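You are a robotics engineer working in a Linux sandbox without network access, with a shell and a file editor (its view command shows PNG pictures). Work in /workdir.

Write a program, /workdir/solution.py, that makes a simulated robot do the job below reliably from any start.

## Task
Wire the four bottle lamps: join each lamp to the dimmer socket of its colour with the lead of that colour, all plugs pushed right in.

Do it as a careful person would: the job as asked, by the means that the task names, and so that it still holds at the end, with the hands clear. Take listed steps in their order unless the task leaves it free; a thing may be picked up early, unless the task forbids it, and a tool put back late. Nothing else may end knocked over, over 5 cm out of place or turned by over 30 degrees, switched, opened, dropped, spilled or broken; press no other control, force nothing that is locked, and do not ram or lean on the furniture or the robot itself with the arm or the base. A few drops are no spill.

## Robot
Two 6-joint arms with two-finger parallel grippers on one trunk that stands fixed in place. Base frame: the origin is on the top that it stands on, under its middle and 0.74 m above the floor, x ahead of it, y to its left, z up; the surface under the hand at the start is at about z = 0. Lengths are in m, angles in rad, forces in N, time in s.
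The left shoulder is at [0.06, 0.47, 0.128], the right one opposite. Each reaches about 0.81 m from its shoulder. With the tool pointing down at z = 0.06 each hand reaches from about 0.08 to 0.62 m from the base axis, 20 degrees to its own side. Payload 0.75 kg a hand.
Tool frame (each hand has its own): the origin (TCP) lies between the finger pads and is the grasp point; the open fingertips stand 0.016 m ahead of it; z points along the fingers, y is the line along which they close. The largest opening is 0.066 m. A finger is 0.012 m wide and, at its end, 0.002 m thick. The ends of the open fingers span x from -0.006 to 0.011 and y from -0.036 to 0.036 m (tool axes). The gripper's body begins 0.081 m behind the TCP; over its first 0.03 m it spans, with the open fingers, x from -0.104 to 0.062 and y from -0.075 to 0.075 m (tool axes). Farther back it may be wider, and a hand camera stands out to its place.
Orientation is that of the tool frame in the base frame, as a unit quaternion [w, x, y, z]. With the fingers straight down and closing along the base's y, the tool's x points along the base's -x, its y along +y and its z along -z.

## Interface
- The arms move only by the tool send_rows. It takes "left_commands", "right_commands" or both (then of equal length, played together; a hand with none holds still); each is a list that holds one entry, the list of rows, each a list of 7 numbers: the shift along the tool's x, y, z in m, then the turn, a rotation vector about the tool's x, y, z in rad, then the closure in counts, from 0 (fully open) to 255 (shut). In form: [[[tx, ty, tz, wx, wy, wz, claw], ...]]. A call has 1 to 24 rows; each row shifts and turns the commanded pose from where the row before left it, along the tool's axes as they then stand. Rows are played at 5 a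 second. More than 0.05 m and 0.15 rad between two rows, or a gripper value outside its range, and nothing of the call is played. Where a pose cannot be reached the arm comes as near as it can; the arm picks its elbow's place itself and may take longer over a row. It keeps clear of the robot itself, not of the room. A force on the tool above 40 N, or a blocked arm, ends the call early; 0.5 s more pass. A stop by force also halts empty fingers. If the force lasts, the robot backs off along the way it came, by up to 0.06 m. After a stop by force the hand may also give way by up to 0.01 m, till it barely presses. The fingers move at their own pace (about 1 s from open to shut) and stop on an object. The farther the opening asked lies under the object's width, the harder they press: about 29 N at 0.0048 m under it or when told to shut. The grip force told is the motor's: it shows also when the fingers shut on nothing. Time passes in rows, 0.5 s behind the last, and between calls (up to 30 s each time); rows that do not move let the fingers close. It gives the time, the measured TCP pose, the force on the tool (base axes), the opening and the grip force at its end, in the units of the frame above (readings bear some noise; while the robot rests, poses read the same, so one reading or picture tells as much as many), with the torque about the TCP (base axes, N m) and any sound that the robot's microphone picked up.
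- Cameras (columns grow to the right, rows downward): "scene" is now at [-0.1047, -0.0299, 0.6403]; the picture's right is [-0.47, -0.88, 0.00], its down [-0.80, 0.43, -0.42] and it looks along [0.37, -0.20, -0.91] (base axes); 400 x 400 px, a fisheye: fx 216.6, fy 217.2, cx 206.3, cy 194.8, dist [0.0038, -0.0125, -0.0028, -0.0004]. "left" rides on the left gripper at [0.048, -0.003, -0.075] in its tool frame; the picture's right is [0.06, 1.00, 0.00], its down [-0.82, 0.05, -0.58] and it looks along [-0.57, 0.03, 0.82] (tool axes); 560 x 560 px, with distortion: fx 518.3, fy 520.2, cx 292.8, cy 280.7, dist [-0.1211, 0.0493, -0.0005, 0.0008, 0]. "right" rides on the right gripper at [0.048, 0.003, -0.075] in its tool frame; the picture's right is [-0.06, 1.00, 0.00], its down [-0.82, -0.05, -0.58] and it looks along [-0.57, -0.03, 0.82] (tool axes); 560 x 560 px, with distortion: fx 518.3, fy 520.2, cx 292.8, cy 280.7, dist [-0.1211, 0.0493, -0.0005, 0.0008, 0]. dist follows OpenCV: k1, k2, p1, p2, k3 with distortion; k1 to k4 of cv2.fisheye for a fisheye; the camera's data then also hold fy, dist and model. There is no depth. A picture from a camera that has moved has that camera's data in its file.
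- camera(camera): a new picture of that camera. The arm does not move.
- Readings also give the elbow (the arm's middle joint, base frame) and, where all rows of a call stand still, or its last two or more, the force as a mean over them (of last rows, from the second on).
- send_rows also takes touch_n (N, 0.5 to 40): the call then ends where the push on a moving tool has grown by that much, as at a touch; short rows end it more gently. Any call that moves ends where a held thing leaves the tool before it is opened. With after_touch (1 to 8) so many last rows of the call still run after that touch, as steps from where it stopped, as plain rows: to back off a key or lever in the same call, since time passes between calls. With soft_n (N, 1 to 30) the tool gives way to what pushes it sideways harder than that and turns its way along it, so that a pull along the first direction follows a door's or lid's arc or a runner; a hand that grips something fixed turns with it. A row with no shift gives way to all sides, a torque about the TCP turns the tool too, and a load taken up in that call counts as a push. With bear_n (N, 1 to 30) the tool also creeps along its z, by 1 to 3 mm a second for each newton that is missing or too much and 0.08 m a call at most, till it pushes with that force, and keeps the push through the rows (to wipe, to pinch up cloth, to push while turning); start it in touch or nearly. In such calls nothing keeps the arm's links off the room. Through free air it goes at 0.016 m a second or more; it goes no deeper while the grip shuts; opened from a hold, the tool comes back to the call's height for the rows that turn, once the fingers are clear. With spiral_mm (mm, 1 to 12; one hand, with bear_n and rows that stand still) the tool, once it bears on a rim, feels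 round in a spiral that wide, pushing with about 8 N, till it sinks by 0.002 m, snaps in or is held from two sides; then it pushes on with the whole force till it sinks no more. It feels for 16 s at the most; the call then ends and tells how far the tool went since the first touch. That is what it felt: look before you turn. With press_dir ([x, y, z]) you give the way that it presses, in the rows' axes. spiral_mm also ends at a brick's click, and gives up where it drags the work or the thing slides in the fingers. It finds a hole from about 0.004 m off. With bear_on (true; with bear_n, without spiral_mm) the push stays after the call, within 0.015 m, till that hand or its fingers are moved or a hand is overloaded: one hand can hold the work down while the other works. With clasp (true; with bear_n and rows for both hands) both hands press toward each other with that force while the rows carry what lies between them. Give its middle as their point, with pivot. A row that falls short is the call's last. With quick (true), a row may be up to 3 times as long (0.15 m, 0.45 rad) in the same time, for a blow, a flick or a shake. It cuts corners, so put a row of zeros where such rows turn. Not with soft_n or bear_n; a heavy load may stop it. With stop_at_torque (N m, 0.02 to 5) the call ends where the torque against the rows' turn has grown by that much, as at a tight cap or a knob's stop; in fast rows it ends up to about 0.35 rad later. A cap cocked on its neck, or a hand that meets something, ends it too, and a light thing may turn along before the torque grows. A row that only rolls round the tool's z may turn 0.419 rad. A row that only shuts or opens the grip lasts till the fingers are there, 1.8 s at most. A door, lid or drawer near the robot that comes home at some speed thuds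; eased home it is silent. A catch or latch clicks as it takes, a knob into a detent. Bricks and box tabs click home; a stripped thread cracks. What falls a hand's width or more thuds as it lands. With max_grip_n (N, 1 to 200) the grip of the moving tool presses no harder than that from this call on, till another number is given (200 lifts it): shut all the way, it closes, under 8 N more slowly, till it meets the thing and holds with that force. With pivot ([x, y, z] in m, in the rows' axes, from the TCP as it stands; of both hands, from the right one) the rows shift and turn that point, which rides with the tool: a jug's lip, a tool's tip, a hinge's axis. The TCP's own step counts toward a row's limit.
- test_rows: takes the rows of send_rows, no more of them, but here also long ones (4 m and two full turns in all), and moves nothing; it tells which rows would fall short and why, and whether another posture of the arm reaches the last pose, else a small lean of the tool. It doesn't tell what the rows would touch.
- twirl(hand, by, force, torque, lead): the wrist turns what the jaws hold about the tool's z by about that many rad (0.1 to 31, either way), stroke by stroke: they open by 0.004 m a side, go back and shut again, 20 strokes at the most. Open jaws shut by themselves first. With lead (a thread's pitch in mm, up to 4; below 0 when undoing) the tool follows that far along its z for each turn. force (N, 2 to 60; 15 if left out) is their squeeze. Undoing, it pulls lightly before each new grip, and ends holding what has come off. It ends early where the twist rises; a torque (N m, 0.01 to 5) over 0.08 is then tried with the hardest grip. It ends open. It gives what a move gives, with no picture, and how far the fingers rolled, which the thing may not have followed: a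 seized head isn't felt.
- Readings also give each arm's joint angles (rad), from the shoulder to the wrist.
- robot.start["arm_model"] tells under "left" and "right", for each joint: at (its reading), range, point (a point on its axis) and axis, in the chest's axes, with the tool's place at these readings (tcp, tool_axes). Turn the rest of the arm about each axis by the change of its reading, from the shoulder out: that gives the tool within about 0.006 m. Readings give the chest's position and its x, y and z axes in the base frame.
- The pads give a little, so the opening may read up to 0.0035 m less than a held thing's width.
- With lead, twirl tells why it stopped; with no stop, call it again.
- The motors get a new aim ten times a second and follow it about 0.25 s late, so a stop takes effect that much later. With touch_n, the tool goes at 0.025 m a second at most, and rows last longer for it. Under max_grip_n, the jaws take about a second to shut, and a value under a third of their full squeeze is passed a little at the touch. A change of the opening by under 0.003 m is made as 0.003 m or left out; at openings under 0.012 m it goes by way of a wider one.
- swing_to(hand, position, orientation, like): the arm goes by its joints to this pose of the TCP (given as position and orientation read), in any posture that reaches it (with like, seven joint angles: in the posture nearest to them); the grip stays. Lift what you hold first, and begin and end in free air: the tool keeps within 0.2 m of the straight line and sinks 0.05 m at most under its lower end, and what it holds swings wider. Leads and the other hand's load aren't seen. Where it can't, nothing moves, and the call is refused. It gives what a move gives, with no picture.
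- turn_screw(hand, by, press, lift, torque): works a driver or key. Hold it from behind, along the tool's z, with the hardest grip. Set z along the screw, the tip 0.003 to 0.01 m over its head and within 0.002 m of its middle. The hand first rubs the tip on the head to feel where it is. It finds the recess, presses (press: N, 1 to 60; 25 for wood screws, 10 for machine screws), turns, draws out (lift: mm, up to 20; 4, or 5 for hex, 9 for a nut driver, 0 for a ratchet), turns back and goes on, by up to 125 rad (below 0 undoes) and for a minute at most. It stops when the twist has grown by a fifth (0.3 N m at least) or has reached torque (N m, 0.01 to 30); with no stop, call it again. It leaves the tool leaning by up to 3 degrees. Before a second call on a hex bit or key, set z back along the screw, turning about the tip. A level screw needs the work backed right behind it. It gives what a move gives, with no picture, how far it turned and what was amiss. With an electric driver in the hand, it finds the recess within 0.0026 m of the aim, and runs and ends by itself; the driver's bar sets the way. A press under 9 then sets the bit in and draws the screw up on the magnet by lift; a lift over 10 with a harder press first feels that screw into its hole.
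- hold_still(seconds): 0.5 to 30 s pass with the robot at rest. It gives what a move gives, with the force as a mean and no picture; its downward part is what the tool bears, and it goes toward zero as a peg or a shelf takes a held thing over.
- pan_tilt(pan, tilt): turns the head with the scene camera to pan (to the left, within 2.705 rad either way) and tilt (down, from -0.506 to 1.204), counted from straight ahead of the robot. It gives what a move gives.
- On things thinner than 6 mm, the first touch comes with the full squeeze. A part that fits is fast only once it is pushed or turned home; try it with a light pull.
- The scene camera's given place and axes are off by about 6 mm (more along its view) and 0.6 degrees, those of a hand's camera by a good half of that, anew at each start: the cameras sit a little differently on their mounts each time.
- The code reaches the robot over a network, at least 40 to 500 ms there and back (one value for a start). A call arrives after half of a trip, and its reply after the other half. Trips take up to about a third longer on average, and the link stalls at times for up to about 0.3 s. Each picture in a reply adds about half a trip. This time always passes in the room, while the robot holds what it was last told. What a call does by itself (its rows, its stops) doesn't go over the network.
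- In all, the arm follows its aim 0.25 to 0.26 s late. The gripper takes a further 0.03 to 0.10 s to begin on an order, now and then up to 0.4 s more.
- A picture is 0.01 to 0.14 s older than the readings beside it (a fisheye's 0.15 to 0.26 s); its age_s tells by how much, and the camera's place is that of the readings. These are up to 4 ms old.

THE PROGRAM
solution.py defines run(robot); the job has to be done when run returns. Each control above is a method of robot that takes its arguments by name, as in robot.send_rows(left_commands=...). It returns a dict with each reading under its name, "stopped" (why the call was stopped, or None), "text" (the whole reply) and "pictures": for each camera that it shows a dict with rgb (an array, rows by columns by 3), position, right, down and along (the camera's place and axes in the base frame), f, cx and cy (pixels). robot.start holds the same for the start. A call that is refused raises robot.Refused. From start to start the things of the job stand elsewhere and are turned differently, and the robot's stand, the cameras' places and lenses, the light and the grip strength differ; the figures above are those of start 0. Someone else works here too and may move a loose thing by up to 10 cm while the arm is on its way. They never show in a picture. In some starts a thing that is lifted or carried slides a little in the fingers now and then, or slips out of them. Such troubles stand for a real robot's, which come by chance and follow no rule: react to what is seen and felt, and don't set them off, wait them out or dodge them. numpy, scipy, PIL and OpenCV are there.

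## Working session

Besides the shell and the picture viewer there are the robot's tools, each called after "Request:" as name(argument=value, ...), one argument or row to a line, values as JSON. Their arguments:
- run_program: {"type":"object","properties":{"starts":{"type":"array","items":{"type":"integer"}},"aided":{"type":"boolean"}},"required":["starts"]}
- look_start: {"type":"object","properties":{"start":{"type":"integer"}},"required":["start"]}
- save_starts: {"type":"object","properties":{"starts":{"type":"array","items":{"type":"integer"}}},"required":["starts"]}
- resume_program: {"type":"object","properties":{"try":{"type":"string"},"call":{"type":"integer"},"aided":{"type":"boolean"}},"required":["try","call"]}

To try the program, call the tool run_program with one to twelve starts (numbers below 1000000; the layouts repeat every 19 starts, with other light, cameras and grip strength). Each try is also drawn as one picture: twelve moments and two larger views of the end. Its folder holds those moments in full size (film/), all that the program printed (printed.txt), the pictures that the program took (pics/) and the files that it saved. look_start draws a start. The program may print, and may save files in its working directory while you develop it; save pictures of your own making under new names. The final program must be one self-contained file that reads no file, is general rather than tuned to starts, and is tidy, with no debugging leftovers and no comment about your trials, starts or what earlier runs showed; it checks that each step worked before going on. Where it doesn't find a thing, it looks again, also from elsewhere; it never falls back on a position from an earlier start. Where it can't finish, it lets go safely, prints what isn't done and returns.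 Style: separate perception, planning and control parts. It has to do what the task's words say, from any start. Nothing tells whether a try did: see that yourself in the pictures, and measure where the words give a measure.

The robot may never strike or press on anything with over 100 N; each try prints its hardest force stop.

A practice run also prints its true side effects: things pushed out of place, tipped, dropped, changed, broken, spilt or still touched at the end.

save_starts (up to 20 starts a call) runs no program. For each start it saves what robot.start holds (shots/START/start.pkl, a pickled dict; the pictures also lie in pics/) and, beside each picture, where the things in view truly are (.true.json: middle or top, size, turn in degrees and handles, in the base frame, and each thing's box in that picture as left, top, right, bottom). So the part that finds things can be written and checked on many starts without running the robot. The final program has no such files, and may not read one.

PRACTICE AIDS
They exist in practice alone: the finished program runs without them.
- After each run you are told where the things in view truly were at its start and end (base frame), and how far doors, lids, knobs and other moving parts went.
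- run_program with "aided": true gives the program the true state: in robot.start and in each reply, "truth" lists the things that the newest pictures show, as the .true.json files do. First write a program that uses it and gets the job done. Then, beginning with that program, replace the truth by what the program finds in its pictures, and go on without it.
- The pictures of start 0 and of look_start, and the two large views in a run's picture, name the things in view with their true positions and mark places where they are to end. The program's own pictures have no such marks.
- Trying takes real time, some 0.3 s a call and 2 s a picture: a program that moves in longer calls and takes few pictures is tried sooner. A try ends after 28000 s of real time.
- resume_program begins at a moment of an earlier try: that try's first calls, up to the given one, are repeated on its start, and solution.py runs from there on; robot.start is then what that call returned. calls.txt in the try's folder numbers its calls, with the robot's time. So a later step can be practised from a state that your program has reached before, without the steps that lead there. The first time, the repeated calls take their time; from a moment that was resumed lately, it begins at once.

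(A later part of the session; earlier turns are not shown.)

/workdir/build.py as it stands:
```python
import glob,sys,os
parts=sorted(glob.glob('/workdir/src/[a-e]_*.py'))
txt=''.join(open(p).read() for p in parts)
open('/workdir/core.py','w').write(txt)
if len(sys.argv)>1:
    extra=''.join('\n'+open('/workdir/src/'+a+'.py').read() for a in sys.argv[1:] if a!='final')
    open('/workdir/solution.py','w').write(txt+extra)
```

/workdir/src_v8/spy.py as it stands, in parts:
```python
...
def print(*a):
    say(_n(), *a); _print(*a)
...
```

```bash
cd /workdir && cat src/e_task.py
```

```text
# --------------------------------------------------------------------------
# The job
# --------------------------------------------------------------------------

class Job:
    """The skills that the job is made of, and their order."""

    MOST_STEPS = 40
    ATTEMPTS = ((0, 0, 25), (0, 0, 28), (0, -0.002, 28),        # aim aside and up (m), hardest push (N)
                (0, 0.002, 28), (0.002, 0, 31), (-0.002, 0, 31))

    def __init__(self, robot):
        self.robot = robot
        self.arm = self.room = self.row = self.fingers = None
        self.sockets, self.tried = {}, []
        self.plugged = {}       # socket -> how many pops had been heard when its plug snapped in
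        self.retreat = None     # where to lay down what the hand holds

    # ---- moving and looking

    def go(self, goal, held=None, pace=0.03):
        arm = self.arm
        fingers = finger_points(max(arm.opening, arm.width), held)
        found = route(arm.body, self.room, arm.q, goal, fingers)
        if found is None:
            raise Setback("there is no free way")
        arm.move(*found[0], pace=pace)

    def go_open(self, goal):
        """Go to the goal and open the fingers: on the way, unless it begins too near to something."""
        arm = self.arm
        if self.room.admits(arm.tool, finger_points(FULL_OPENING)):
            arm.opening = FULL_OPENING
        self.go(goal)
        if arm.width < FULL_OPENING - 0.002:
            arm.set_fingers(FULL_OPENING)

    def look_at(self, target, distance, tilts, turn=0, roll=0):
        """Pictures of a place given in the row's axes: one, or none if no viewpoint is in reach."""
        arm = self.arm
        target = apply(self.row.frame, target)
        for tool in islice(viewpoints(arm.body, self.room, target, distance, tilts, turn, roll), 3):
            try:
                self.go_open(tool)
                return [arm.look()]
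            except Setback:
                continue
        return []

    def sweep(self, beyond, count):
        """Places along the row, beginning at the end that the hand is nearer to."""
        places = np.linspace(self.row.ends[0] - beyond, self.row.ends[1] + beyond, count)
        return places[::-1] if within(self.row.frame, self.arm.tool[:3, 3])[1] > 0 else places

    # ---- finding the sockets

    def find_row(self):
        """Find the lamps roughly with the head camera and choose the nearer arm."""
        robot = self.robot
        pan, tilt = robot.start["head pan, tilt"]
        views = [scene_view(robot.start["pictures"]["scene"])]
        for turn in (0.0, -0.5, 0.5):
            if len(find_lamps(views[-1])) < len(COLOURS):
                robot.pan_tilt(pan=pan + turn, tilt=tilt - 0.15)
                robot.hold_still(seconds=0.5)
                views.append(scene_view(robot.camera(camera="scene")["pictures"]["scene"]))
        view = max(views, key=lambda view: len(find_lamps(view)))
        lamps = find_lamps(view)
        if not len(lamps):
            raise Setback("the lamps are not to be seen")
        self.arm = Arm(robot, "left" if lamps[:, 1].mean() > 0 else "right")
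        self.arm.chain.side_room = max(find_table_side(view, self.arm.chain.points[0]) - 0.022, 0.115)
        self.set_row(lamps, 0.02)

    def set_row(self, lamps, doubt):
        foot = self.arm.chain.points[0]
        self.row = Row(lamps, foot)
        self.room = Room(self.row, foot, doubt)

    def calibrate(self):
        """Look at the sockets from far and near till all are placed."""
        arm = self.arm
        calibration, views = Calibration(arm.body, arm.lens), []

        def take_in(new_views, doubt):
            views.extend(new_views)
            for view in new_views:
                calibration.note_sockets(view)
            if len(calibration.sightings) < 6:
                return np.inf
            self.fingers, calibration.fingertips = find_fingers(views) or (None, None)
            miss = calibration.update()
            arm.body = calibration.body
            lamps = [place for name, place in calibration.places.items() if name[1] == "lamp"]
            if len(lamps) == len(COLOURS):
                self.set_row(np.array(lamps), doubt)
            return miss

        for dimmer in self.look_at((-0.07, 0, 0), 0.36, (0, 10, 20)):
            arm.gains = white_balance(dimmer.image)
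        for again in range(3):
            take_in([view for y in self.sweep(0.04 * again - 0.04, 4 + again)
                     for view in self.look_at((-0.07, y, 0), 0.36, (0, 10, 20))], 0.01)
            ways = zip(self.sweep(-0.05, 6), (20, -10, 15, -15, 0, 10), (0, -12, 12, -8, 12, -6))
            miss = take_in([view for y, turn, roll in ways for view in
                            self.look_at((-0.02, y, 0.03), 0.22 + 0.03 * again, (35, 28, 20), turn, roll)], 0.01)
            if miss < 1.0 and len(calibration.sockets()) == 2 * len(COLOURS) and self.fingers is not None:
                break
        else:
            raise Setback("the sockets could not all be placed")
        for view in views:
            view.camera = arm.body.camera(view.joints)
            calibration.note_plugs(view, self.row)
        take_in([], 0.0)
        self.sockets = calibration.sockets()

    # ---- looking at the leads

    def survey(self, back=0.0):
        """Pictures of the table and the sockets; back looks nearer to the robot."""
        views = [view for y in self.sweep(0.07, 6)
                 for view in self.look_at((-0.125 - back, y, 0), 0.34, (-12, -22, 0, 12, 24))]
        if not views:
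            raise Setback("the table is not to be seen")
        return views

    def socket_state(self, name, views):
        """'empty', 'in', 'hanging', or None where the pictures do not tell."""
        if any(name in view.sockets for view in views):
            return "empty"
        out = standing_out(views, name[0], self.row.seated(self.sockets[name]))
        return None if out is None else "in" if out < 0.005 else "hanging"

    def check_sockets(self, views):
        """Keep as plugged only what still looks so, looking closer where in
        doubt.  Gives the sockets that hold a plug which has not snapped in."""
        states = {name: self.socket_state(name, views) for name in self.sockets}
        for name, pops in list(self.plugged.items()):
            if states[name] in (None, "hanging"):
                place = within(self.row.frame, self.sockets[name]) - [0.02, 0, 0]
                states[name] = self.socket_state(name, self.look_at(place, 0.24, (0, 10, 20)))
            if states[name] == "empty" or states[name] != "in" and self.arm.heard("pop") > pops:
                del self.plugged[name]
        return [name for name, state in states.items() if state in ("in", "hanging") and name not in self.plugged]

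    def plan(self, views):
        """Map the table, find the loose plugs and choose the next step."""
        seated = {colour: [self.row.seated(self.sockets[name]) for name in self.plugged if name[0] == colour]
                  for colour in COLOURS}
        table = Table(views, self.row, self.fingers, seated)
        self.room.update(table, sum(seated.values(), []))
        plugs = {colour: loose_plugs(views, self.row, colour, table, seated[colour]) for colour in COLOURS}
        return Planner(self.arm.body, self.arm.q, self.room, self.sockets, self.plugged, plugs, self.tried).next_step()

    # ---- handling a lead

    def look_again(self, grip):
        """The frame of the plug or cord, as the hand that hovers over it sees it."""
        end, view = grip.end, self.arm.look()
        frame = refind_cord(grip.frame, end.colour, view) if grip.run else refind_plug(end.plug, view)
        if frame is None:
            raise Setback("the %s lead is not where it was" % end.colour)
        return frame

    def take(self, grip):
        """Close the fingers on a plug or a cord."""
        arm, colour = self.arm, grip.end.colour
        arm.set_fingers(grip.opening)
        self.go(shifted(grip.tool, CARRY * UP))
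        arm.move(shifted(grip.tool, HOVER * UP), pace=0.012)
        grip.frame = self.look_again(grip)
        tool = grip.tool
        if not self.room.admits(tool, finger_points(grip.opening), 0.001):
            raise Setback("the %s lead lies too near to something" % colour)
        above = shifted(tool, 0.014 * UP)
        arm.move(above, pace=0.008)
        arm.settle(above, PAD, 0.0015)
        arm.move(tool, pace=0.006, learn=False)
        for _ in range(2):
            miss = arm.miss(tool, PAD)
            if np.linalg.norm(miss[:2]) > 0.002 or miss[2] < -0.001:
                arm.follow([arm.joints_for(shifted(tool, 0.5 * miss * UP))], learn=False)
        if arm.force[2] > 7:        # the fingertips bear on the table
            arm.relax()
        self.retreat = tool
        arm.set_fingers(0.0)
        low, high = CORD_GRIP if grip.run else PLUG_GRIP
        if not low < arm.width < high:
            raise Setback("the grip on the %s lead is %.1f mm wide" % (colour, 1000 * arm.width))

    def release(self, opening):
        """Open the fingers a little and draw them off, upward in their own plane."""
        arm = self.arm
        arm.set_fingers(opening)
        self.retreat = None
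        across, fingers = arm.tool[:3, 1], finger_points(opening)
        shifts = [CARRY * UP - away * self.row.inward for away in (0.012, 0.0, -0.01)]
        goals = [shifted(arm.tool, shift - (shift @ across) * across) for shift in shifts]
        goals = [goal for goal in goals if trace(arm.body, arm.q, steps(arm.tool, goal, 0.02, 0.1))]
        if goals:
            arm.move(max(goals, key=lambda goal: min(self.room.gap(goal, fingers), 0.008)), pace=0.012)

    def shift(self, step):
        self.take(step.grip)
        self.arm.move(*step.way, pace=0.012, learn=False)
        self.release(step.grip.opening)

    def socket_for(self, name, held):
        socket = approach(self.arm.body, self.room, self.sockets[name], held)
        if socket is None:
            raise Setback("the %s plug sits too badly in the fingers for its %s" % name)
        return socket

    def pick_up(self, grip):
        """Lift a plug off the table; gives its frame in the tool's axes."""
        self.take(grip)
        held = grip.held(self.arm.tool)
        self.arm.move(shifted(self.arm.tool, CARRY * UP), pace=0.012)
        return held

    def draw_out(self, name):
        """Take a plug out of the socket that it hangs in; gives its frame in the tool's axes."""
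        arm, lying = self.arm, level(PLUG_RADIUS * UP, 0.0)
        held = np.linalg.inv(gripping(shifted(lying, (-0.001, 0, 0)), np.radians(40))) @ lying
        socket = self.socket_for(name, held)
        tool = presenting(socket, held, -0.003)
        arm.set_fingers(RELEASE)
        self.go(shifted(tool, 0.035 * socket[:3, 2]))
        arm.move(tool, pace=0.006)
        arm.settle(tool, PAD, 0.002)
        arm.set_fingers(0.0)
        if not PLUG_GRIP[0] < arm.width < PLUG_GRIP[1]:
            raise Setback("the %s plug is not in the %s" % name)
        self.retreat = gripping(level((socket[:3, 3] - 0.09 * self.row.inward) * [1, 1, 0], self.row.yaw), 0.3)
        self.draw_back(socket, held)
        return held

    def inspect(self, colour, socket, held):
        """The plug's frame in the tool's axes, as the camera sees it.  Where it
        seems to have moved, it is looked at against other ground as well."""
        arm, sights = self.arm, []
        for back in (0.0, 0.03):
            self.go(shifted(inspecting(socket, held), back * (0.5 * UP - self.row.inward)), held, pace=0.012)
            plug = find_held_plug(arm.look(), colour, arm.tool @ held) if arm.width > PLUG_GRIP[0] else None
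            if plug:
                sights.append((plug.quality, np.linalg.inv(arm.tool) @ plug.frame))
                if np.linalg.norm(sights[-1][1][:3, 3] - held[:3, 3]) < 0.002:
                    return sights[-1][1]
        if not sights:
            raise Setback("the %s plug does not show between the fingers" % colour)
        return max(sights, key=lambda sight: sight[0])[1]

    def plug_in(self, name, held):
        """See how the plug sits in the fingers, and push it into its socket."""
        arm = self.arm
        socket = self.socket_for(name, held)
        self.go(shifted(inspecting(socket, held), 0.02 * UP), held, pace=0.02)
        for aside, up, most in self.ATTEMPTS:
            held = self.inspect(name[0], socket, held)
            socket = self.socket_for(name, held)
            if self.insert(socket @ pose(place=(0, aside, up)), held, most):
                self.plugged[name] = arm.heard("pop")
                self.release(RELEASE)
                return
        raise Setback("the %s plug does not go into the %s" % name)

    def insert(self, socket, held, most):
        """Bring the pin to the socket and push it home; failing that, draw back."""
        arm = self.arm
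        self.go(presenting(socket, held, 0.02), held, pace=0.01)
        for gap in (0.013, 0.007, 0.002):
            arm.follow([arm.joints_for(presenting(socket, held, gap))])
        arm.settle(presenting(socket, held, 0.001), apply(held, PIN_TIP), 0.002)
        if self.push_home(socket, held, most):
            return True
        self.draw_back(socket, held, most=25)
        return False

    def depth(self, socket, held):
        return within(socket, apply(self.arm.tool @ held, PIN_TIP))[0]

    def push_home(self, socket, held, most):
        """Push straight and ever harder till the plug snaps in.  Gives up where
        the pin stands on the socket's face or the plug slides in the fingers."""
        arm = self.arm
        snaps, pops = arm.heard("snap"), arm.heard("pop")
        with suppress(Setback):     # a stop on force only ends the push
            arm.push(presenting(socket, held, -0.0015), self.row.inward, 0)
            for force in (6, 11, 15, *range(19, most + 1, 3)):
                depth = self.depth(socket, held)
                missed = force > 22 and depth < 0.4 * PIN_LENGTH
                slipped = depth > PIN_LENGTH + 0.002 or arm.width < PLUG_GRIP[0]
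                if arm.heard("snap") > snaps or missed or slipped or np.linalg.norm(arm.force) > 35:
                    break
                arm.push(presenting(socket, held, -depth - 0.0005), self.row.inward, force)
            arm.relax()
        return arm.heard("snap") > snaps and arm.heard("pop") == pops

    def draw_back(self, socket, held, most=np.inf):
        """Draw the pin straight out of the socket.  One that binds against so
        hard a pull is left hanging there, to be taken anew."""
        arm, depth = self.arm, self.depth(socket, held)
        for back in (0.003, 0.007, 0.012, 0.02):
            arm.follow([arm.joints_for(presenting(socket, held, back - depth))], learn=back > 0.01)
            if arm.force @ self.row.inward > most:
                arm.relax()
                self.retreat = None
                raise Setback("a pin binds in its socket")

    def let_go(self):
        """Lay down whatever the hand holds, and lift the hand off the table."""
        arm = self.arm
        try:
            if self.retreat is not None and arm.width > 0.001 and np.linalg.norm(arm.miss(self.retreat, PAD)) > 0.008:
                if within(self.row.frame, arm.tool[:3, 3])[0] > -0.06:
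                    arm.move(shifted(arm.tool, -0.025 * self.row.inward), pace=0.005, learn=False)
                self.go(shifted(self.retreat, CARRY * UP), pace=0.02)
                arm.move(shifted(self.retreat, 0.003 * UP), pace=0.01, learn=False)
        except Setback:
            arm.relax()
        if arm.tool[2, 3] < 0.09 or arm.opening < RELEASE:
            self.release(max(arm.opening, RELEASE))

    # ---- the whole job

    def work(self):
        self.find_row()
        self.calibrate()
        idle = 0
        for _ in range(self.MOST_STEPS):
            try:
                views = self.survey(0.04 * (idle % 3))
                hanging_in = self.check_sockets(views)
                if len(self.plugged) == len(self.sockets):
                    return
                if hanging_in:
                    self.plug_in(hanging_in[0], self.draw_out(hanging_in[0]))
                    continue
                step = self.plan(views)
                idle = 0 if step else idle + 1
                if idle > 5:
                    return
                if step is None:
                    self.tried.clear()
                    continue
                self.tried.append(step.grip)
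                if step.way:
                    self.shift(step)
                else:
                    self.plug_in(step.grip.end.socket, self.pick_up(step.grip))
                    self.tried.pop()
            except (Setback, ValueError) as setback:      # a fit that breaks down raises ValueError
                print("setback:", setback)
                with suppress(Setback):
                    self.let_go()

    def finish(self):
        """Let go and raise the hand clear of everything."""
        if self.arm is not None:
            self.let_go()
            self.go_open(tool_pose(apply(self.row.frame, (-0.2, 0, 0.26)), self.row.yaw, 0.0))


def run(robot):
    job = Job(robot)
    for part in (job.work, job.finish):
        try:
            part()
        except Exception as error:      # whatever went wrong, the hand still has to let go
            print("gave up:", error)
    missing = [name for name in product(COLOURS, ("lamp", "dimmer")) if name not in job.plugged]
    for colour, socket in missing:
        print("not done: the %s plug is not in its %s socket" % (colour, socket))
    if not missing:
        print("All four lamps are wired to the dimmer.")
```

```bash
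cd /workdir && sed -n 1,200p src/d_control.py && python3 - <<'E'
L=[l.split() for l in open('runs/047_start43013/calls.txt')]
prev=0;s=''
for l in L:
    n=int(l[0]);t=float(l[1]);k={'send_rows':'S','test_rows':'t','camera':'C'}[l[3]]
    s+=(' [%d]'%n if k=='C' else '')+(' S%.1f'%(t-prev) if k=='S' else ' '+k if k=='C' else '')
    prev=t
print(s)
E
```

```text
# --------------------------------------------------------------------------
# Control
# --------------------------------------------------------------------------

class Setback(Exception):
    """A step did not work; the job goes on from a new look."""


class Arm:
    """Moves one arm by its true poses, making up for its joints' friction."""

    PLAY = np.array([2.7, 6.0, 8.0, 1.5, 1.5, 1.0]) * 1e-3      # half of each joint's dead band (rad)
    SAG = np.array([0, 13.5, 0, 0, 0, 0]) * 1e-3                 # the band's middle
    PLAY_BY_REACH, SAG_BY_REACH = 0.027, -0.063                  # what the shoulder adds for each m of reach
    STIFFNESS = np.array([200, 200, 250, 100, 130, 1000.0])      # N m per rad

    def __init__(self, robot, side):
        self.robot, self.side = robot, side
        self.chain = Chain(robot.start, side)
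        picture = robot.start["pictures"][side]
        self.lens, self.gains = Lens(picture), 1.0
        self.body = Body(self.chain, np.linalg.inv(self.chain.home) @ told_pose(picture))
        self.sounds = []
        self.read(robot.start)
        self.aim = self.q.copy()        # the commanded pose, as joint angles
        self.lead = np.zeros(6)         # how far the joints lately trailed more than expected
        self.opening = FULL_OPENING

    def read(self, reply):
        q = np.array(reply[self.side + "_joint angles"])[self.chain.used]
        miss = reply[self.side + "_position"] - self.chain.tool(q)[:3, 3]
        self.q = q + np.linalg.pinv(self.chain.jacobian(q)[:3]) @ miss
        self.width = reply[self.side + "_gripper_width"]
        self.force = np.array(reply[self.side + "_force"])
        self.sounds += [line for line in reply["text"].splitlines() if line.startswith("heard")]

    def heard(self, sound):
        """How often that sound has been heard so far."""
        return sum(line.count(sound) for line in self.sounds)

    @property
    def tool(self):
        return self.body.tool(self.q)

    def look(self):
        picture = self.robot.camera(camera=self.side)["pictures"][self.side]
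        self.q = self.chain.refined(self.q, told_pose(picture) @ np.linalg.inv(self.body.told_mount))
        return View(picture, self.body.camera(self.q), self.q, self.gains)

    def rows(self, aims):
        claw = int(round(255 * (1 - self.opening / FULL_OPENING)))
        poses = self.chain.tool(np.array([self.aim] + list(aims)))
        moves = np.linalg.inv(poses[:-1]) @ poses[1:]
        turns = Rotation.from_matrix(moves[:, :3, :3]).as_rotvec()
        return {self.side + "_commands": [[row + [claw] for row in np.c_[moves[:, :3, 3], turns].tolist()]]}

    def play(self, aims, check=False):
        """Command these joint angles, one set a row."""
        for first in range(0, len(aims), 24):
            part = aims[first:first + 24]
            try:
                if check and "fall short" in self.robot.test_rows(**self.rows(part))["text"]:
                    raise Setback("the way is out of the arm's reach")
                reply = self.robot.send_rows(**self.rows(part))
            except self.robot.Refused as refusal:
                raise Setback("a move was refused: %s" % refusal)
            self.read(reply)
            if reply["stopped"] or "out of reach" in reply["text"]:
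                self.aim, self.lead = self.q.copy(), np.zeros(6)
                raise Setback(reply["stopped"] or "the arm fell short")
            self.aim = part[-1]

    def aim_for(self, q, way):
        """What to command so that joints that move this way (1, -1 or 0) come to q."""
        reach = abs(self.chain.jacobian(q)[2, 1]) * np.eye(6)[1]
        return q + self.lead + self.SAG + self.SAG_BY_REACH * reach + way * (self.PLAY + self.PLAY_BY_REACH * reach)

    def follow(self, path, learn=True, check=False):
        """Go through these joint angles, leading each joint by its dead band."""
        aims, way = [], np.zeros(6)
        for last, q in zip([self.q] + path, path):
            way = np.where(np.abs(q - last) > 3e-4, np.sign(q - last), way)
            aims.append(self.aim_for(q, way))
        self.play(aims, check)
        if learn:
            self.lead = np.clip(self.lead + 0.7 * np.abs(way) * (path[-1] - self.q), -0.03, 0.03)

    def move(self, *goals, pace=0.03, learn=True):
        """Go through these poses in straight lines, easing into the last."""
        poses = [p for a, b in zip([self.tool, *goals], goals) for p in steps(a, b, pace, 0.11)]
        before = ([self.tool] + poses)[-2]
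        poses[-1:] = [between(before, goals[-1], part) for part in (0.6, 0.9, 1.0)]
        path = trace(self.body, self.q, poses, -0.01)
        if path is None:
            raise Setback("a pose is out of the arm's reach")
        self.follow(path, learn, check=len(path) > 6)

    def miss(self, goal, point):
        return apply(goal, point) - apply(self.tool, point)

    def settle(self, goal, point, near, tries=3):
        """Bring a point of the tool's frame to within near of where the goal has it."""
        for _ in range(tries):
            if np.linalg.norm(self.miss(goal, point)) < near:
                break
            self.follow([self.joints_for(goal)])

    def joints_for(self, goal):
        path = trace(self.body, self.q, [goal], -0.01)
        if path is None:
            raise Setback("a pose is out of the arm's reach")
        return path[0]

    def push(self, goal, direction, force):
        """Go to the goal in a direction and bear that way with the force."""
        q = self.joints_for(goal)
        slope = self.body.jacobian(q)
        way = np.sign(np.linalg.lstsq(slope, np.r_[direction, 0, 0, 0], rcond=None)[0])
        self.play([self.aim_for(q, way) + slope[:3].T @ (force * direction) / self.STIFFNESS])

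    def relax(self):
        self.play([self.aim_for(self.q, 0)])

    def set_fingers(self, opening):
        self.opening = opening
        self.play([self.aim] * 2)

 S3.3 [3] C S2.6 [6] C S2.4 [8] C S2.3 [11] C S2.3 [14] C S2.5 [17] C S2.5 [20] C S2.6 [23] C S2.6 [26] C S2.4 [29] C S2.3 [31] C S2.8 [34] C S2.9 [37] C S2.3 [40] C S2.4 [43] C S2.3 [46] C S2.3 [49] C S7.3 S3.1 S2.0 [54] C S2.0 S2.1 S1.7 S2.4 S2.2 S1.7 [62] C S2.2 S1.1 S1.1 S1.1 S1.1 S1.1 S1.2 S1.1 S1.0 S1.2 S1.1 S1.5 S2.3 S3.6 [79] C S2.3 [82] C S2.3 [85] C S2.3 [88] C S2.4 [91] C S2.9 [94] C S8.6 S4.9 S1.9 [99] C S1.9 S1.2 S1.4 S2.0 S1.3 S1.7 S3.5 S1.5 S2.3 S5.7 S1.8 [115] C S2.3 [118] C S2.6 [121] C S2.4 [124] C S2.4 [127] C S2.9 [130] C S7.5 S4.5 S1.9 [135] C S1.9 S1.2 S1.9 S1.6 S4.3 S1.5 S2.3 S2.7 [147] C S2.3 [150] C S2.4 [153] C S2.3 [156] C S2.3 [159] C S2.9 [162] C S7.2 S4.1 S1.9 [167] C S1.9 S2.0 S1.1 S1.6 S3.6 S1.5 S2.3 S3.5 [179] C S2.3 [182] C S2.3 [185] C S2.3 [188] C S2.2 [191] C S2.9 [194] C S7.0 S5.4 S1.9 [199] C S2.0 S1.9 S1.0 S1.5 S2.3 S2.6 S1.8 [209] C S2.2 S1.1 S1.2 S1.1 S1.0 S1.1 S1.1 S1.1 S1.1 S1.1 S1.1 S1.1 S1.1 S1.2 S1.1 S1.2 S1.9 [227] C S2.8 [229] C S2.8 S1.2 S1.2 S1.0 S1.2 S1.0 S1.2 S1.2 S1.1 S1.2 S1.1 S1.4 S1.1 S1.1 S1.1 S1.1 S2.0 [248] C S2.1 [250] C S2.6 S2.3 S1.5 S2.5 S3.3 [260] C S2.4 [263] C S2.4 [266] C S2.5 [269] C S2.3 [272] C S2.9 [275] C S7.2 S3.7 S1.8 [280] C S2.1 S1.2 S1.1 S1.2 S2.0 S1.8 S2.4 S2.5 S1.8 [292] C S2.2 S1.1 S1.2 S1.1 S1.1 S1.1 S1.1 S1.2 S1.1 S1.3 S1.5 S2.3 S3.3 [308] C S2.9 [311] C S2.3 [314] C S2.4 [317] C S2.4 [320] C S2.4 [323] C S8.2 S4.9 S2.0 [328] C S1.9 S1.1 S1.2 S1.1 S1.9 S1.1 S1.5 S3.3 S1.5 S2.3 S3.5 S1.9 [344] C S3.0 [347] C S2.3 [350] C S2.4 [353] C S2.3 [356] C S2.3 [359] C S6.4 S3.7 S1.9 [364] C S2.0 S1.9 S1.8 S2.3 S3.4 S1.7 [373] C S2.2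 S1.1 S1.1 S1.2 S1.1 S1.1 S1.1 S1.1 S1.1 S1.1 S1.1 S1.9 S2.4 S3.3 [390] C S3.0 [393] C S2.3 [396] C S2.3 [399] C S2.3 [402] C S2.4 [405] C S7.4 S3.8 S1.9 [410] C S2.0 S1.9 S1.1 S1.7 S2.5 S3.1 S1.7 [420] C S2.2 S1.2 S1.1 S1.1 S1.1 S1.1 S1.1 S1.2 S1.1 S1.1 S1.1 S1.5 S2.3 S3.9 [437] C S2.5 [440] C S2.4 [443] C S2.3 [446] C S2.3 [449] C S3.0 [452] C S7.2 S3.7 S1.7 [457] C S2.2 S2.1 S1.5 S2.3 S2.1 S1.8 [465] C S2.2 S1.2 S1.1 S1.1 S1.0 S1.1 S1.2 S1.2 S1.0 S1.1 S1.5 S2.3 S3.7 [481] C S2.3 [484] C S2.3 [487] C S2.3 [490] C S2.4 [493] C S3.0 [496] C S7.5 S3.3 S1.9 [501] C S2.0 S1.9 S1.7 S2.3 S2.9 S1.8 [510] C S2.2 S1.1 S1.3 S1.3 S1.1 S1.1 S1.1 S1.2 S1.2 S1.4 S1.7 S2.3 S3.5 [526] C S2.9 [529] C S2.3 [532] C S2.4 [535] C S2.3 [538] C S2.3 [541] C S7.0 S5.3 S2.0 [546] C S2.0 S1.1 S1.9 S1.7 S2.4 S3.2 S1.7 [556] C S2.2 S1.1 S1.1 S1.1 S1.1 S1.1 S1.2 S1.1 S1.1 S1.1 S1.1 S1.5 S2.3 S3.3 [573] C S2.9 [576] C S2.3 [579] C S2.3 [582] C S2.3 [585] C S2.4 [588] C S6.8 S3.5 S1.9 [593] C S2.0 S1.9 S1.8 S2.4 S2.9 S1.8 [602] C S2.2 S1.1 S1.2 S1.1 S1.2 S1.2 S1.1 S1.1 S1.2 S1.5 S2.3 S3.2 [617] C S2.4 [620] C S2.2 [623] C S2.3 [626] C S2.3 [629] C S2.9 [632] C S3.1
```

```bash
cd /workdir && cat > solution.py <<'E'
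def run(robot):
    s = robot.start
    print(s["stopped"])
    print(s["text"][:900])
E
sed -n 209,252p runs/047_start43013/calls.txt | tr '\n' ';'
```

```text
209 321.2 s camera;210 323.4 s send_rows;211 324.5 s send_rows;212 325.7 s send_rows;213 326.8 s send_rows;214 327.8 s send_rows;215 328.9 s send_rows;216 330.0 s send_rows;217 331.1 s send_rows;218 332.2 s send_rows;219 333.3 s send_rows;220 334.4 s send_rows;221 335.5 s send_rows;222 336.6 s send_rows;223 337.8 s send_rows;224 338.9 s send_rows;225 340.1 s send_rows;226 342.0 s send_rows;227 342.4 s camera;228 345.2 s send_rows;229 345.8 s camera;230 347.0 s test_rows;231 349.8 s send_rows;232 351.0 s send_rows;233 352.2 s send_rows;234 353.2 s send_rows;235 354.4 s send_rows;236 355.4 s send_rows;237 356.6 s send_rows;238 357.8 s send_rows;239 358.9 s send_rows;240 360.1 s send_rows;241 361.2 s send_rows;242 362.6 s send_rows;243 363.7 s send_rows;244 364.8 s send_rows;245 365.9 s send_rows;246 367.0 s send_rows;247 369.0 s send_rows;248 369.4 s camera;249 371.5 s send_rows;250 372.0 s camera;251 372.6 s test_rows;252 375.2 s send_rows;
```

Request:
resume_program(
  try="047_start43013",
  call=241,
)

```text
start 43013: the program ran to its end; ended at 361 s after 0 calls; force stops 0; side effects: bl green lead b is still touched; picture: runs/048_start43013/film.png
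truly, at the start (base frame, m): pink lead middle [0.287, -0.025, 0.003]; yellow lead middle [0.198, -0.185, 0.003]; blue lead middle [0.275, -0.369, 0.003]; blue plug middle [0.379, -0.323, 0.006], turned -91.0 degrees; blue plug middle [0.378, -0.419, 0.006], turned -91.0 degrees; green lead middle [0.249, -0.317, 0.004]; green plug middle [0.359, -0.279, 0.006], turned -98.0 degrees; green plug middle [0.346, -0.374, 0.006], turned -98.0 degrees; coin sorter leaflet middle [0.584, 0.39, 0.133], turned -90.0 degrees; sorter base middle [0.315, 0.39, 0.051], turned -90.0 degrees; green coin tube middle [0.208, 0.498, 0.035], turned 90.0 degrees; purple coin tube middle [0.208, 0.444, 0.035], turned 90.0 degrees; pink coin tube middle [0.208, 0.39, 0.035], turned 90.0 degrees; tube holder middle [0.208, 0.39, 0.007], turned -90.0 degrees; blue coin tube middle [0.208, 0.336, 0.035], turned 90.0 degrees; yellow coin tube middle [0.208, 0.282, 0.035], turned 90.0 degrees
truly, at the end (base frame, m): pink lead middle [0.287, -0.025, 0.003]; yellow lead middle [0.198, -0.185, 0.003]; blue lead middle [0.285, -0.353, 0.011]; green lead middle [0.274, -0.439, 0.016]; green plug middle [0.402, -0.434, 0.035], turned -91.0 degrees; coin sorter leaflet middle [0.584, 0.39, 0.133], turned -90.0 degrees; sorter base middle [0.315, 0.39, 0.051], turned -90.0 degrees; green coin tube middle [0.208, 0.498, 0.035], turned 90.0 degrees; purple coin tube middle [0.208, 0.444, 0.035], turned 90.0 degrees; pink coin tube middle [0.208, 0.39, 0.035], turned 90.0 degrees; tube holder middle [0.208, 0.39, 0.007], turned -90.0 degrees; blue coin tube middle [0.208, 0.336, 0.035], turned 90.0 degrees; yellow coin tube middle [0.208, 0.282, 0.035], turned 90.0 degrees; bottle-top hopper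 middle [0.235, 0.175, 0.028], turned 90.0 degrees
None
time_s: 361.2
left_position: [0.3965, 0.4701, 0.2768]
left_orientation: [-0.004, 0.001, 1.0, -0.001]
left_force: [-0.6, 0.3, -0.4]
left_torque: [0.02, 0.01, 0.02]
left_gripper_width: 0.0659
left_grasp_force: 0.1
left_joint angles: [-0.002, -0.059, 0.0, 1.478, 0.002, 1.731, -0.005]
left_elbow: [0.1019, 0.47, 0.4308]
right_position: [0.4088, -0.4527, 0.048]
right_orientation: [0.362, 0.023, 0.926, -0.101]
right_force: [-30.3, -2.8, -1.2]
right_torque: [-0.06, 0.36, 0.05]
right_gripper_width: 0.0109
right_grasp_force: 32.9
right_joint angles: [0.264, -0.056, 0.0, 2.552, -1.676, 0.384, 1.861]
right_elbow: [0.1009, -0.459, 0.4309]
right joints allow a turn about the tool's z of: [1.222, -4.887]
chest position: [0.0001, 0.0001, 0.128]
chest axes: [[1.0, 0.0, 0.0], [0.0, 1.0, 0.0], [0.0, 0.0, 1.0]]
head pan, tilt: [-0.614, 1.126]
```

Request:
resume_program(
  try="047_start43013",
  call=242,
)

```text
start 43013: the program ran to its end; ended at 363 s after 0 calls; force stops 1, the hardest at 47 N; side effects: bl green lead b is still touched; picture: runs/049_start43013/film.png
truly, at the start (base frame, m): pink lead middle [0.287, -0.025, 0.003]; yellow lead middle [0.198, -0.185, 0.003]; blue lead middle [0.275, -0.369, 0.003]; blue plug middle [0.379, -0.323, 0.006], turned -91.0 degrees; blue plug middle [0.378, -0.419, 0.006], turned -91.0 degrees; green lead middle [0.249, -0.317, 0.004]; green plug middle [0.359, -0.279, 0.006], turned -98.0 degrees; green plug middle [0.346, -0.374, 0.006], turned -98.0 degrees; coin sorter leaflet middle [0.584, 0.39, 0.133], turned -90.0 degrees; sorter base middle [0.315, 0.39, 0.051], turned -90.0 degrees; green coin tube middle [0.208, 0.498, 0.035], turned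 90.0 degrees; purple coin tube middle [0.208, 0.444, 0.035], turned 90.0 degrees; pink coin tube middle [0.208, 0.39, 0.035], turned 90.0 degrees; tube holder middle [0.208, 0.39, 0.007], turned -90.0 degrees; blue coin tube middle [0.208, 0.336, 0.035], turned 90.0 degrees; yellow coin tube middle [0.208, 0.282, 0.035], turned 90.0 degrees
truly, at the end (base frame, m): pink lead middle [0.287, -0.025, 0.003]; yellow lead middle [0.198, -0.185, 0.003]; blue lead middle [0.285, -0.353, 0.011]; green lead middle [0.274, -0.439, 0.015]; green plug middle [0.401, -0.434, 0.034], turned -91.0 degrees; coin sorter leaflet middle [0.584, 0.39, 0.133], turned -90.0 degrees; sorter base middle [0.315, 0.39, 0.051], turned -90.0 degrees; green coin tube middle [0.208, 0.498, 0.035], turned 90.0 degrees; purple coin tube middle [0.208, 0.444, 0.035], turned 90.0 degrees; pink coin tube middle [0.208, 0.39, 0.035], turned 90.0 degrees; tube holder middle [0.208, 0.39, 0.007], turned -90.0 degrees; blue coin tube middle [0.208, 0.336, 0.035], turned 90.0 degrees; yellow coin tube middle [0.208, 0.282, 0.035], turned 90.0 degrees; bottle-top hopper middle [0.235, 0.175, 0.028], turned 90.0 degrees
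stopped in row 1 (right hand): the force on the tool passed its limit at 47 N (the readings are from after the stop); the commanded pose is now the measured one
time_s: 362.6
left_position: [0.3963, 0.4702, 0.2766]
left_orientation: [-0.004, 0.001, 1.0, -0.001]
left_force: [0.7, 0.1, 0.7]
left_torque: [-0.02, 0.0, 0.0]
left_gripper_width: 0.0659
left_grasp_force: 0.0
left_joint angles: [-0.002, -0.059, 0.0, 1.478, 0.002, 1.731, -0.005]
left_elbow: [0.1019, 0.47, 0.4308]
right_position: [0.4099, -0.4528, 0.048]
right_orientation: [0.362, 0.023, 0.926, -0.101]
right_force: [-0.2, 0.9, -0.4]
right_torque: [-0.04, -0.14, 0.03]
right_gripper_width: 0.0105
right_grasp_force: 32.8
right_joint angles: [0.262, -0.052, 0.0, 2.548, -1.677, 0.382, 1.859]
right_elbow: [0.1019, -0.459, 0.431]
right joints allow a turn about the tool's z of: [1.222, -4.887]
chest position: [0.0002, 0.0001, 0.128]
chest axes: [[1.0, 0.0002, 0.0], [-0.0002, 1.0, 0.0], [0.0, 0.0, 1.0]]
head pan, tilt: [-0.614, 1.126]
stops so far: 1, the hardest at 47 N
stopped in row 1 (right ha
```

```bash
cd /workdir && python3 build.py final && md5sum solution.py final_v8.py
```

```text
235fafb491c855527084d3d51c7c2de1  solution.py
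235fafb491c855527084d3d51c7c2de1  final_v8.py
```

Request:
run_program(
  starts=[43022,43023,43024,43025,43026,43027,43028],
)

```text
start 43022: the program ran to its end; ended at 519 s after 460 calls; force stops 0; side effects: none; picture: runs/050_start43022/film.png
truly, at the start (base frame, m): pink lead middle [0.234, -0.107, 0.004]; pink plug middle [0.34, -0.142, 0.006], turned -87.0 degrees; yellow lead middle [0.242, -0.087, 0.003]; yellow plug middle [0.354, -0.102, 0.006], turned -123.0 degrees; yellow plug middle [0.304, -0.183, 0.007], turned -126.0 degrees; blue lead middle [0.237, -0.262, 0.003]; blue plug middle [0.348, -0.24, 0.006], turned -104.0 degrees; blue plug middle [0.325, -0.333, 0.006], turned -104.0 degrees; green lead middle [0.207, -0.324, 0.004]; green plug middle [0.317, -0.292, 0.006], turned -99.0 degrees; green plug middle [0.301, -0.388, 0.006], turned -100.0 degrees; sorter base middle [0.315, 0.39, 0.051], turned -90.0 degrees; coin sorter leaflet middle [0.584, 0.39, 0.133], turned -90.0 degrees; green coin tube middle [0.208, 0.498, 0.035], turned 90.0 degrees; purple coin tube middle [0.208, 0.444, 0.035], turned 90.0 degrees; pink coin tube middle [0.208, 0.39, 0.035], turned 90.0 degrees
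truly, at the end (base frame, m): pink lead middle [0.314, -0.086, 0.018]; pink plug middle [0.406, -0.191, 0.032], turned -93.0 degrees; yellow lead middle [0.305, -0.114, 0.014]; yellow plug middle [0.407, -0.075, 0.032], turned -91.0 degrees; yellow plug middle [0.407, -0.156, 0.032], turned -90.0 degrees; blue lead middle [0.305, -0.299, 0.017]; blue plug middle [0.407, -0.264, 0.033], turned -91.0 degrees; blue plug middle [0.406, -0.345, 0.032], turned -90.0 degrees; green lead middle [0.315, -0.331, 0.021]; green plug middle [0.407, -0.228, 0.033], turned -90.0 degrees; green plug middle [0.407, -0.435, 0.032], turned -89.0 degrees; sorter base middle [0.315, 0.39, 0.051], turned -90.0 degrees; coin sorter leaflet middle [0.584, 0.39, 0.133], turned -90.0 degrees; green coin tube middle [0.208, 0.498, 0.035], turned 90.0 degrees; purple coin tube middle [0.208, 0.444, 0.035], turned 90.0 degrees; pink coin tube middle [0.208, 0.39, 0.035], turned 90.0 degrees
All four lamps are wired to the dimmer.

start 43023: the program ran to its end; ended at 565 s after 450 calls; force stops 0; side effects: none; picture: runs/050_start43023/film.png
truly, at the start (base frame, m): pink lead middle [0.232, 0.091, 0.004]; yellow lead middle [0.278, -0.008, 0.003]; blue lead middle [0.275, -0.286, 0.003]; blue plug middle [0.336, -0.191, 0.006], turned -57.0 degrees; blue plug middle [0.388, -0.272, 0.006], turned -58.0 degrees; green lead middle [0.244, -0.345, 0.004]; green plug middle [0.311, -0.253, 0.006], turned -60.0 degrees; green plug middle [0.357, -0.336, 0.006], turned -62.0 degrees; coin sorter leaflet middle [0.584, 0.44, 0.133], turned -90.0 degrees; sorter base middle [0.315, 0.44, 0.051], turned -90.0 degrees; pink coin tube middle [0.208, 0.44, 0.035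], turned 90.0 degrees; purple coin tube middle [0.208, 0.494, 0.035], turned 90.0 degrees; green coin tube middle [0.208, 0.548, 0.035], turned 90.0 degrees; blue coin tube middle [0.208, 0.386, 0.035], turned 90.0 degrees; tube holder middle [0.208, 0.44, 0.007], turned -90.0 degrees; yellow coin tube middle [0.208, 0.332, 0.035], turned 90.0 degrees
truly, at the end (base frame, m): pink lead middle [0.315, -0.039, 0.02]; pink plug middle [0.407, -0.142, 0.032], turned -90.0 degrees; yellow lead middle [0.305, -0.063, 0.015]; yellow plug middle [0.407, -0.025, 0.032], turned -90.0 degrees; yellow plug middle [0.406, -0.106, 0.032], turned -90.0 degrees; blue lead middle [0.305, -0.254, 0.016]; blue plug middle [0.407, -0.214, 0.032], turned -90.0 degrees; blue plug middle [0.407, -0.295, 0.032], turned -91.0 degrees; green lead middle [0.314, -0.28, 0.022]; green plug middle [0.406, -0.178, 0.032], turned -90.0 degrees; coin sorter leaflet middle [0.584, 0.44, 0.133], turned -90.0 degrees; sorter base middle [0.315, 0.44, 0.051], turned -90.0 degrees; pink coin tube middle [0.208, 0.44, 0.035], turned 90.0 degrees; purple coin tube middle [0.208, 0.494, 0.035], turned 90.0 degrees; green coin tube middle [0.208, 0.548, 0.035], turned 90.0 degrees; blue coin tube middle [0.208, 0.386, 0.035], turned 90.0 degrees
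All four lamps are wired to the dimmer.

start 43024: the program ran to its end; ended at 516 s after 459 calls; force stops 0; side effects: none; picture: runs/050_start43024/film.png
truly, at the start (base frame, m): pink lead middle [0.287, 0.111, 0.003]; yellow lead middle [0.254, -0.207, 0.003]; yellow plug middle [0.361, -0.169, 0.006], turned -95.0 degrees; yellow plug middle [0.352, -0.264, 0.006], turned -95.0 degrees; blue lead middle [0.239, -0.249, 0.004]; blue plug middle [0.344, -0.205, 0.006], turned -92.0 degrees; blue plug middle [0.341, -0.301, 0.006], turned -92.0 degrees; green lead middle [0.273, -0.415, 0.003]; green plug middle [0.359, -0.341, 0.006], turned -74.0 degrees; green plug middle [0.385, -0.433, 0.006], turned -74.0 degrees; sorter base middle [0.315, 0.39, 0.051], turned -90.0 degrees; coin sorter leaflet middle [0.584, 0.39, 0.133], turned -90.0 degrees; green coin tube middle [0.208, 0.498, 0.035], turned 90.0 degrees; purple coin tube middle [0.208, 0.444, 0.035], turned 90.0 degrees; pink coin tube middle [0.208, 0.39, 0.035], turned 90.0 degrees; tube holder middle [0.208, 0.39, 0.007], turned -90.0 degrees
truly, at the end (base frame, m): pink lead middle [0.315, -0.089, 0.018]; pink plug middle [0.407, -0.192, 0.032], turned -90.0 degrees; yellow lead middle [0.311, -0.143, 0.016]; yellow plug middle [0.406, -0.075, 0.032], turned -90.0 degrees; yellow plug middle [0.407, -0.156, 0.032], turned -90.0 degrees; blue lead middle [0.32, -0.263, 0.018]; blue plug middle [0.406, -0.264, 0.032], turned -90.0 degrees; blue plug middle [0.406, -0.345, 0.033], turned -91.0 degrees; green lead middle [0.314, -0.331, 0.021]; green plug middle [0.407, -0.228, 0.033], turned -90.0 degrees; sorter base middle [0.315, 0.39, 0.051], turned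 -90.0 degrees; coin sorter leaflet middle [0.584, 0.39, 0.133], turned -90.0 degrees; green coin tube middle [0.208, 0.498, 0.035], turned 90.0 degrees; purple coin tube middle [0.208, 0.444, 0.035], turned 90.0 degrees; pink coin tube middle [0.208, 0.39, 0.035], turned 90.0 degrees; tube holder middle [0.208, 0.39, 0.007], turned -90.0 degrees
All four lamps are wired to the dimmer.

start 43025: the program ran to its end; ended at 586 s after 523 calls; force stops 0; side effects: none; picture: runs/050_start43025/film.png
truly, at the start (base frame, m): pink lead middle [0.165, 0.008, 0.003]; yellow lead middle [0.249, -0.157, 0.004]; blue lead middle [0.261, -0.241, 0.004]; blue plug middle [0.37, -0.237, 0.006], turned -112.0 degrees; blue plug middle [0.346, -0.318, 0.006], turned -111.0 degrees; green lead middle [0.343, -0.425, 0.003]; green plug middle [0.452, -0.391, 0.006], turned -98.0 degrees; green plug middle [0.439, -0.486, 0.006], turned -98.0 degrees; sorter base middle [0.315, 0.39, 0.051], turned -90.0 degrees; coin sorter leaflet middle [0.584, 0.39, 0.133], turned -90.0 degrees; green coin tube middle [0.208, 0.498, 0.035], turned 90.0 degrees; purple coin tube middle [0.208, 0.444, 0.035], turned 90.0 degrees; pink coin tube middle [0.208, 0.39, 0.035], turned 90.0 degrees; tube holder middle [0.208, 0.39, 0.007], turned -90.0 degrees; blue coin tube middle [0.208, 0.336, 0.035], turned 90.0 degrees; yellow coin tube middle [0.208, 0.282, 0.035], turned 90.0 degrees
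truly, at the end (base frame, m): pink lead middle [0.316, -0.092, 0.018]; pink plug middle [0.407, -0.192, 0.032], turned -90.0 degrees; yellow lead middle [0.312, -0.144, 0.016]; yellow plug middle [0.407, -0.075, 0.032], turned -90.0 degrees; yellow plug middle [0.406, -0.156, 0.032], turned -89.0 degrees; blue lead middle [0.319, -0.265, 0.017]; blue plug middle [0.407, -0.264, 0.032], turned -90.0 degrees; blue plug middle [0.407, -0.345, 0.032], turned -90.0 degrees; green lead middle [0.315, -0.332, 0.018]; green plug middle [0.407, -0.228, 0.032], turned -90.0 degrees; sorter base middle [0.315, 0.39, 0.051], turned -90.0 degrees; coin sorter leaflet middle [0.584, 0.39, 0.133], turned -90.0 degrees; green coin tube middle [0.208, 0.498, 0.035], turned 90.0 degrees; purple coin tube middle [0.208, 0.444, 0.035], turned 90.0 degrees; pink coin tube middle [0.208, 0.39, 0.035], turned 90.0 degrees; tube holder middle [0.208, 0.39, 0.007], turned -90.0 degrees
All four lamps are wired to the dimmer.

start 43026: the program ran to its end; ended at 589 s after 498 calls; force stops 0; side effects: none; picture: runs/050_start43026/film.png
truly, at the start (base frame, m): pink lead middle [0.21, 0.057, 0.003]; yellow lead middle [0.273, -0.136, 0.003]; yellow plug middle [0.38, -0.176, 0.006], turned -86.0 degrees; blue lead middle [0.249, -0.283, 0.003]; blue plug middle [0.35, -0.229, 0.006], turned -87.0 degrees; blue plug middle [0.355, -0.324, 0.006], turned -87.0 degrees; green lead middle [0.141, -0.283, 0.003]; coin sorter leaflet middle [0.584, 0.39, 0.133], turned -90.0 degrees; sorter base middle [0.315, 0.39, 0.051], turned -90.0 degrees; green coin tube middle [0.208, 0.498, 0.035], turned 90.0 degrees; purple coin tube middle [0.208, 0.444, 0.035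], turned 90.0 degrees; pink coin tube middle [0.208, 0.39, 0.035], turned 90.0 degrees; blue coin tube middle [0.208, 0.336, 0.035], turned 90.0 degrees; tube holder middle [0.208, 0.39, 0.007], turned -90.0 degrees; yellow coin tube middle [0.208, 0.282, 0.035], turned 90.0 degrees; bottle-top hopper middle [0.235, 0.175, 0.028], turned 90.0 degrees
truly, at the end (base frame, m): pink lead middle [0.315, -0.088, 0.018]; pink plug middle [0.407, -0.192, 0.032], turned -91.0 degrees; yellow lead middle [0.313, -0.093, 0.019]; yellow plug middle [0.407, -0.075, 0.032], turned -90.0 degrees; yellow plug middle [0.407, -0.156, 0.033], turned -90.0 degrees; blue lead middle [0.305, -0.306, 0.017]; blue plug middle [0.407, -0.264, 0.032], turned -90.0 degrees; blue plug middle [0.406, -0.345, 0.033], turned -90.0 degrees; green lead middle [0.314, -0.329, 0.022]; green plug middle [0.407, -0.228, 0.032], turned -90.0 degrees; green plug middle [0.406, -0.434, 0.033], turned -91.0 degrees; coin sorter leaflet middle [0.584, 0.39, 0.133], turned -90.0 degrees; sorter base middle [0.315, 0.39, 0.051], turned -90.0 degrees; green coin tube middle [0.208, 0.498, 0.035], turned 90.0 degrees; purple coin tube middle [0.208, 0.444, 0.035], turned 90.0 degrees; pink coin tube middle [0.208, 0.39, 0.035], turned 90.0 degrees
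All four lamps are wired to the dimmer.

start 43027: the program ran to its end; ended at 675 s after 568 calls; force stops 0; side effects: none; picture: runs/050_start43027/film.png
truly, at the start (base frame, m): pink lead middle [0.153, -0.09, 0.003]; yellow lead middle [0.21, -0.249, 0.003]; yellow plug middle [0.3, -0.194, 0.006], turned -92.0 degrees; yellow plug middle [0.324, -0.291, 0.006], turned -86.0 degrees; blue lead middle [0.199, -0.263, 0.004]; blue plug middle [0.313, -0.238, 0.006], turned -96.0 degrees; blue plug middle [0.288, -0.329, 0.006], turned -104.0 degrees; green lead middle [0.294, -0.521, 0.003]; green plug middle [0.373, -0.439, 0.006], turned -69.0 degrees; green plug middle [0.408, -0.528, 0.006], turned -69.0 degrees; coin sorter leaflet middle [0.584, 0.39, 0.133], turned -90.0 degrees; sorter base middle [0.315, 0.39, 0.051], turned -90.0 degrees; green coin tube middle [0.208, 0.498, 0.035], turned 90.0 degrees; purple coin tube middle [0.208, 0.444, 0.035], turned 90.0 degrees; pink coin tube middle [0.208, 0.39, 0.035], turned 90.0 degrees; blue coin tube middle [0.208, 0.336, 0.035], turned 90.0 degrees
truly, at the end (base frame, m): pink lead middle [0.315, -0.086, 0.019]; pink plug middle [0.407, -0.191, 0.032], turned -92.0 degrees; yellow lead middle [0.305, -0.109, 0.017]; yellow plug middle [0.407, -0.075, 0.032], turned -90.0 degrees; yellow plug middle [0.407, -0.156, 0.033], turned -91.0 degrees; blue lead middle [0.305, -0.307, 0.017]; blue plug middle [0.407, -0.264, 0.032], turned -90.0 degrees; blue plug middle [0.406, -0.345, 0.032], turned -90.0 degrees; green lead middle [0.315, -0.33, 0.02]; green plug middle [0.406, -0.228, 0.033], turned -90.0 degrees; coin sorter leaflet middle [0.584, 0.39, 0.133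], turned -90.0 degrees; sorter base middle [0.315, 0.39, 0.051], turned -90.0 degrees; green coin tube middle [0.208, 0.498, 0.035], turned 90.0 degrees; purple coin tube middle [0.208, 0.444, 0.035], turned 90.0 degrees; pink coin tube middle [0.208, 0.39, 0.035], turned 90.0 degrees; blue coin tube middle [0.208, 0.336, 0.035], turned 90.0 degrees
All four lamps are wired to the dimmer.

start 43028: the program ran to its end; ended at 653 s after 490 calls; force stops 0; side effects: none; picture: runs/050_start43028/film.png
truly, at the start (base frame, m): pink lead middle [0.274, 0.065, 0.003]; yellow lead middle [0.254, -0.124, 0.003]; blue lead middle [0.28, -0.29, 0.003]; blue plug middle [0.381, -0.239, 0.006], turned -88.0 degrees; blue plug middle [0.384, -0.335, 0.006], turned -88.0 degrees; green lead middle [0.337, -0.431, 0.003]; green plug middle [0.444, -0.393, 0.006], turned -95.0 degrees; green plug middle [0.435, -0.489, 0.006], turned -95.0 degrees; coin sorter leaflet middle [0.584, 0.39, 0.133], turned -90.0 degrees; sorter base middle [0.315, 0.39, 0.051], turned -90.0 degrees; green coin tube middle [0.208, 0.498, 0.035], turned 90.0 degrees; purple coin tube middle [0.208, 0.444, 0.035], turned 90.0 degrees; pink coin tube middle [0.208, 0.39, 0.035], turned 90.0 degrees; blue coin tube middle [0.208, 0.336, 0.035], turned 90.0 degrees; tube holder middle [0.208, 0.39, 0.007], turned -90.0 degrees; yellow coin tube middle [0.208, 0.282, 0.035], turned 90.0 degrees
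truly, at the end (base frame, m): pink lead middle [0.315, -0.087, 0.02]; pink plug middle [0.407, -0.192, 0.032], turned -90.0 degrees; yellow lead middle [0.305, -0.12, 0.015]; yellow plug middle [0.407, -0.075, 0.032], turned -90.0 degrees; yellow plug middle [0.407, -0.156, 0.032], turned -90.0 degrees; blue lead middle [0.305, -0.304, 0.017]; blue plug middle [0.407, -0.264, 0.033], turned -90.0 degrees; blue plug middle [0.407, -0.345, 0.032], turned -90.0 degrees; green lead middle [0.314, -0.33, 0.022]; green plug middle [0.406, -0.228, 0.033], turned -90.0 degrees; coin sorter leaflet middle [0.584, 0.39, 0.133], turned -90.0 degrees; sorter base middle [0.315, 0.39, 0.051], turned -90.0 degrees; green coin tube middle [0.208, 0.498, 0.035], turned 90.0 degrees; purple coin tube middle [0.208, 0.444, 0.035], turned 90.0 degrees; pink coin tube middle [0.208, 0.39, 0.035], turned 90.0 degrees; blue coin tube middle [0.208, 0.336, 0.035], turned 90.0 degrees
All four lamps are wired to the dimmer.
```

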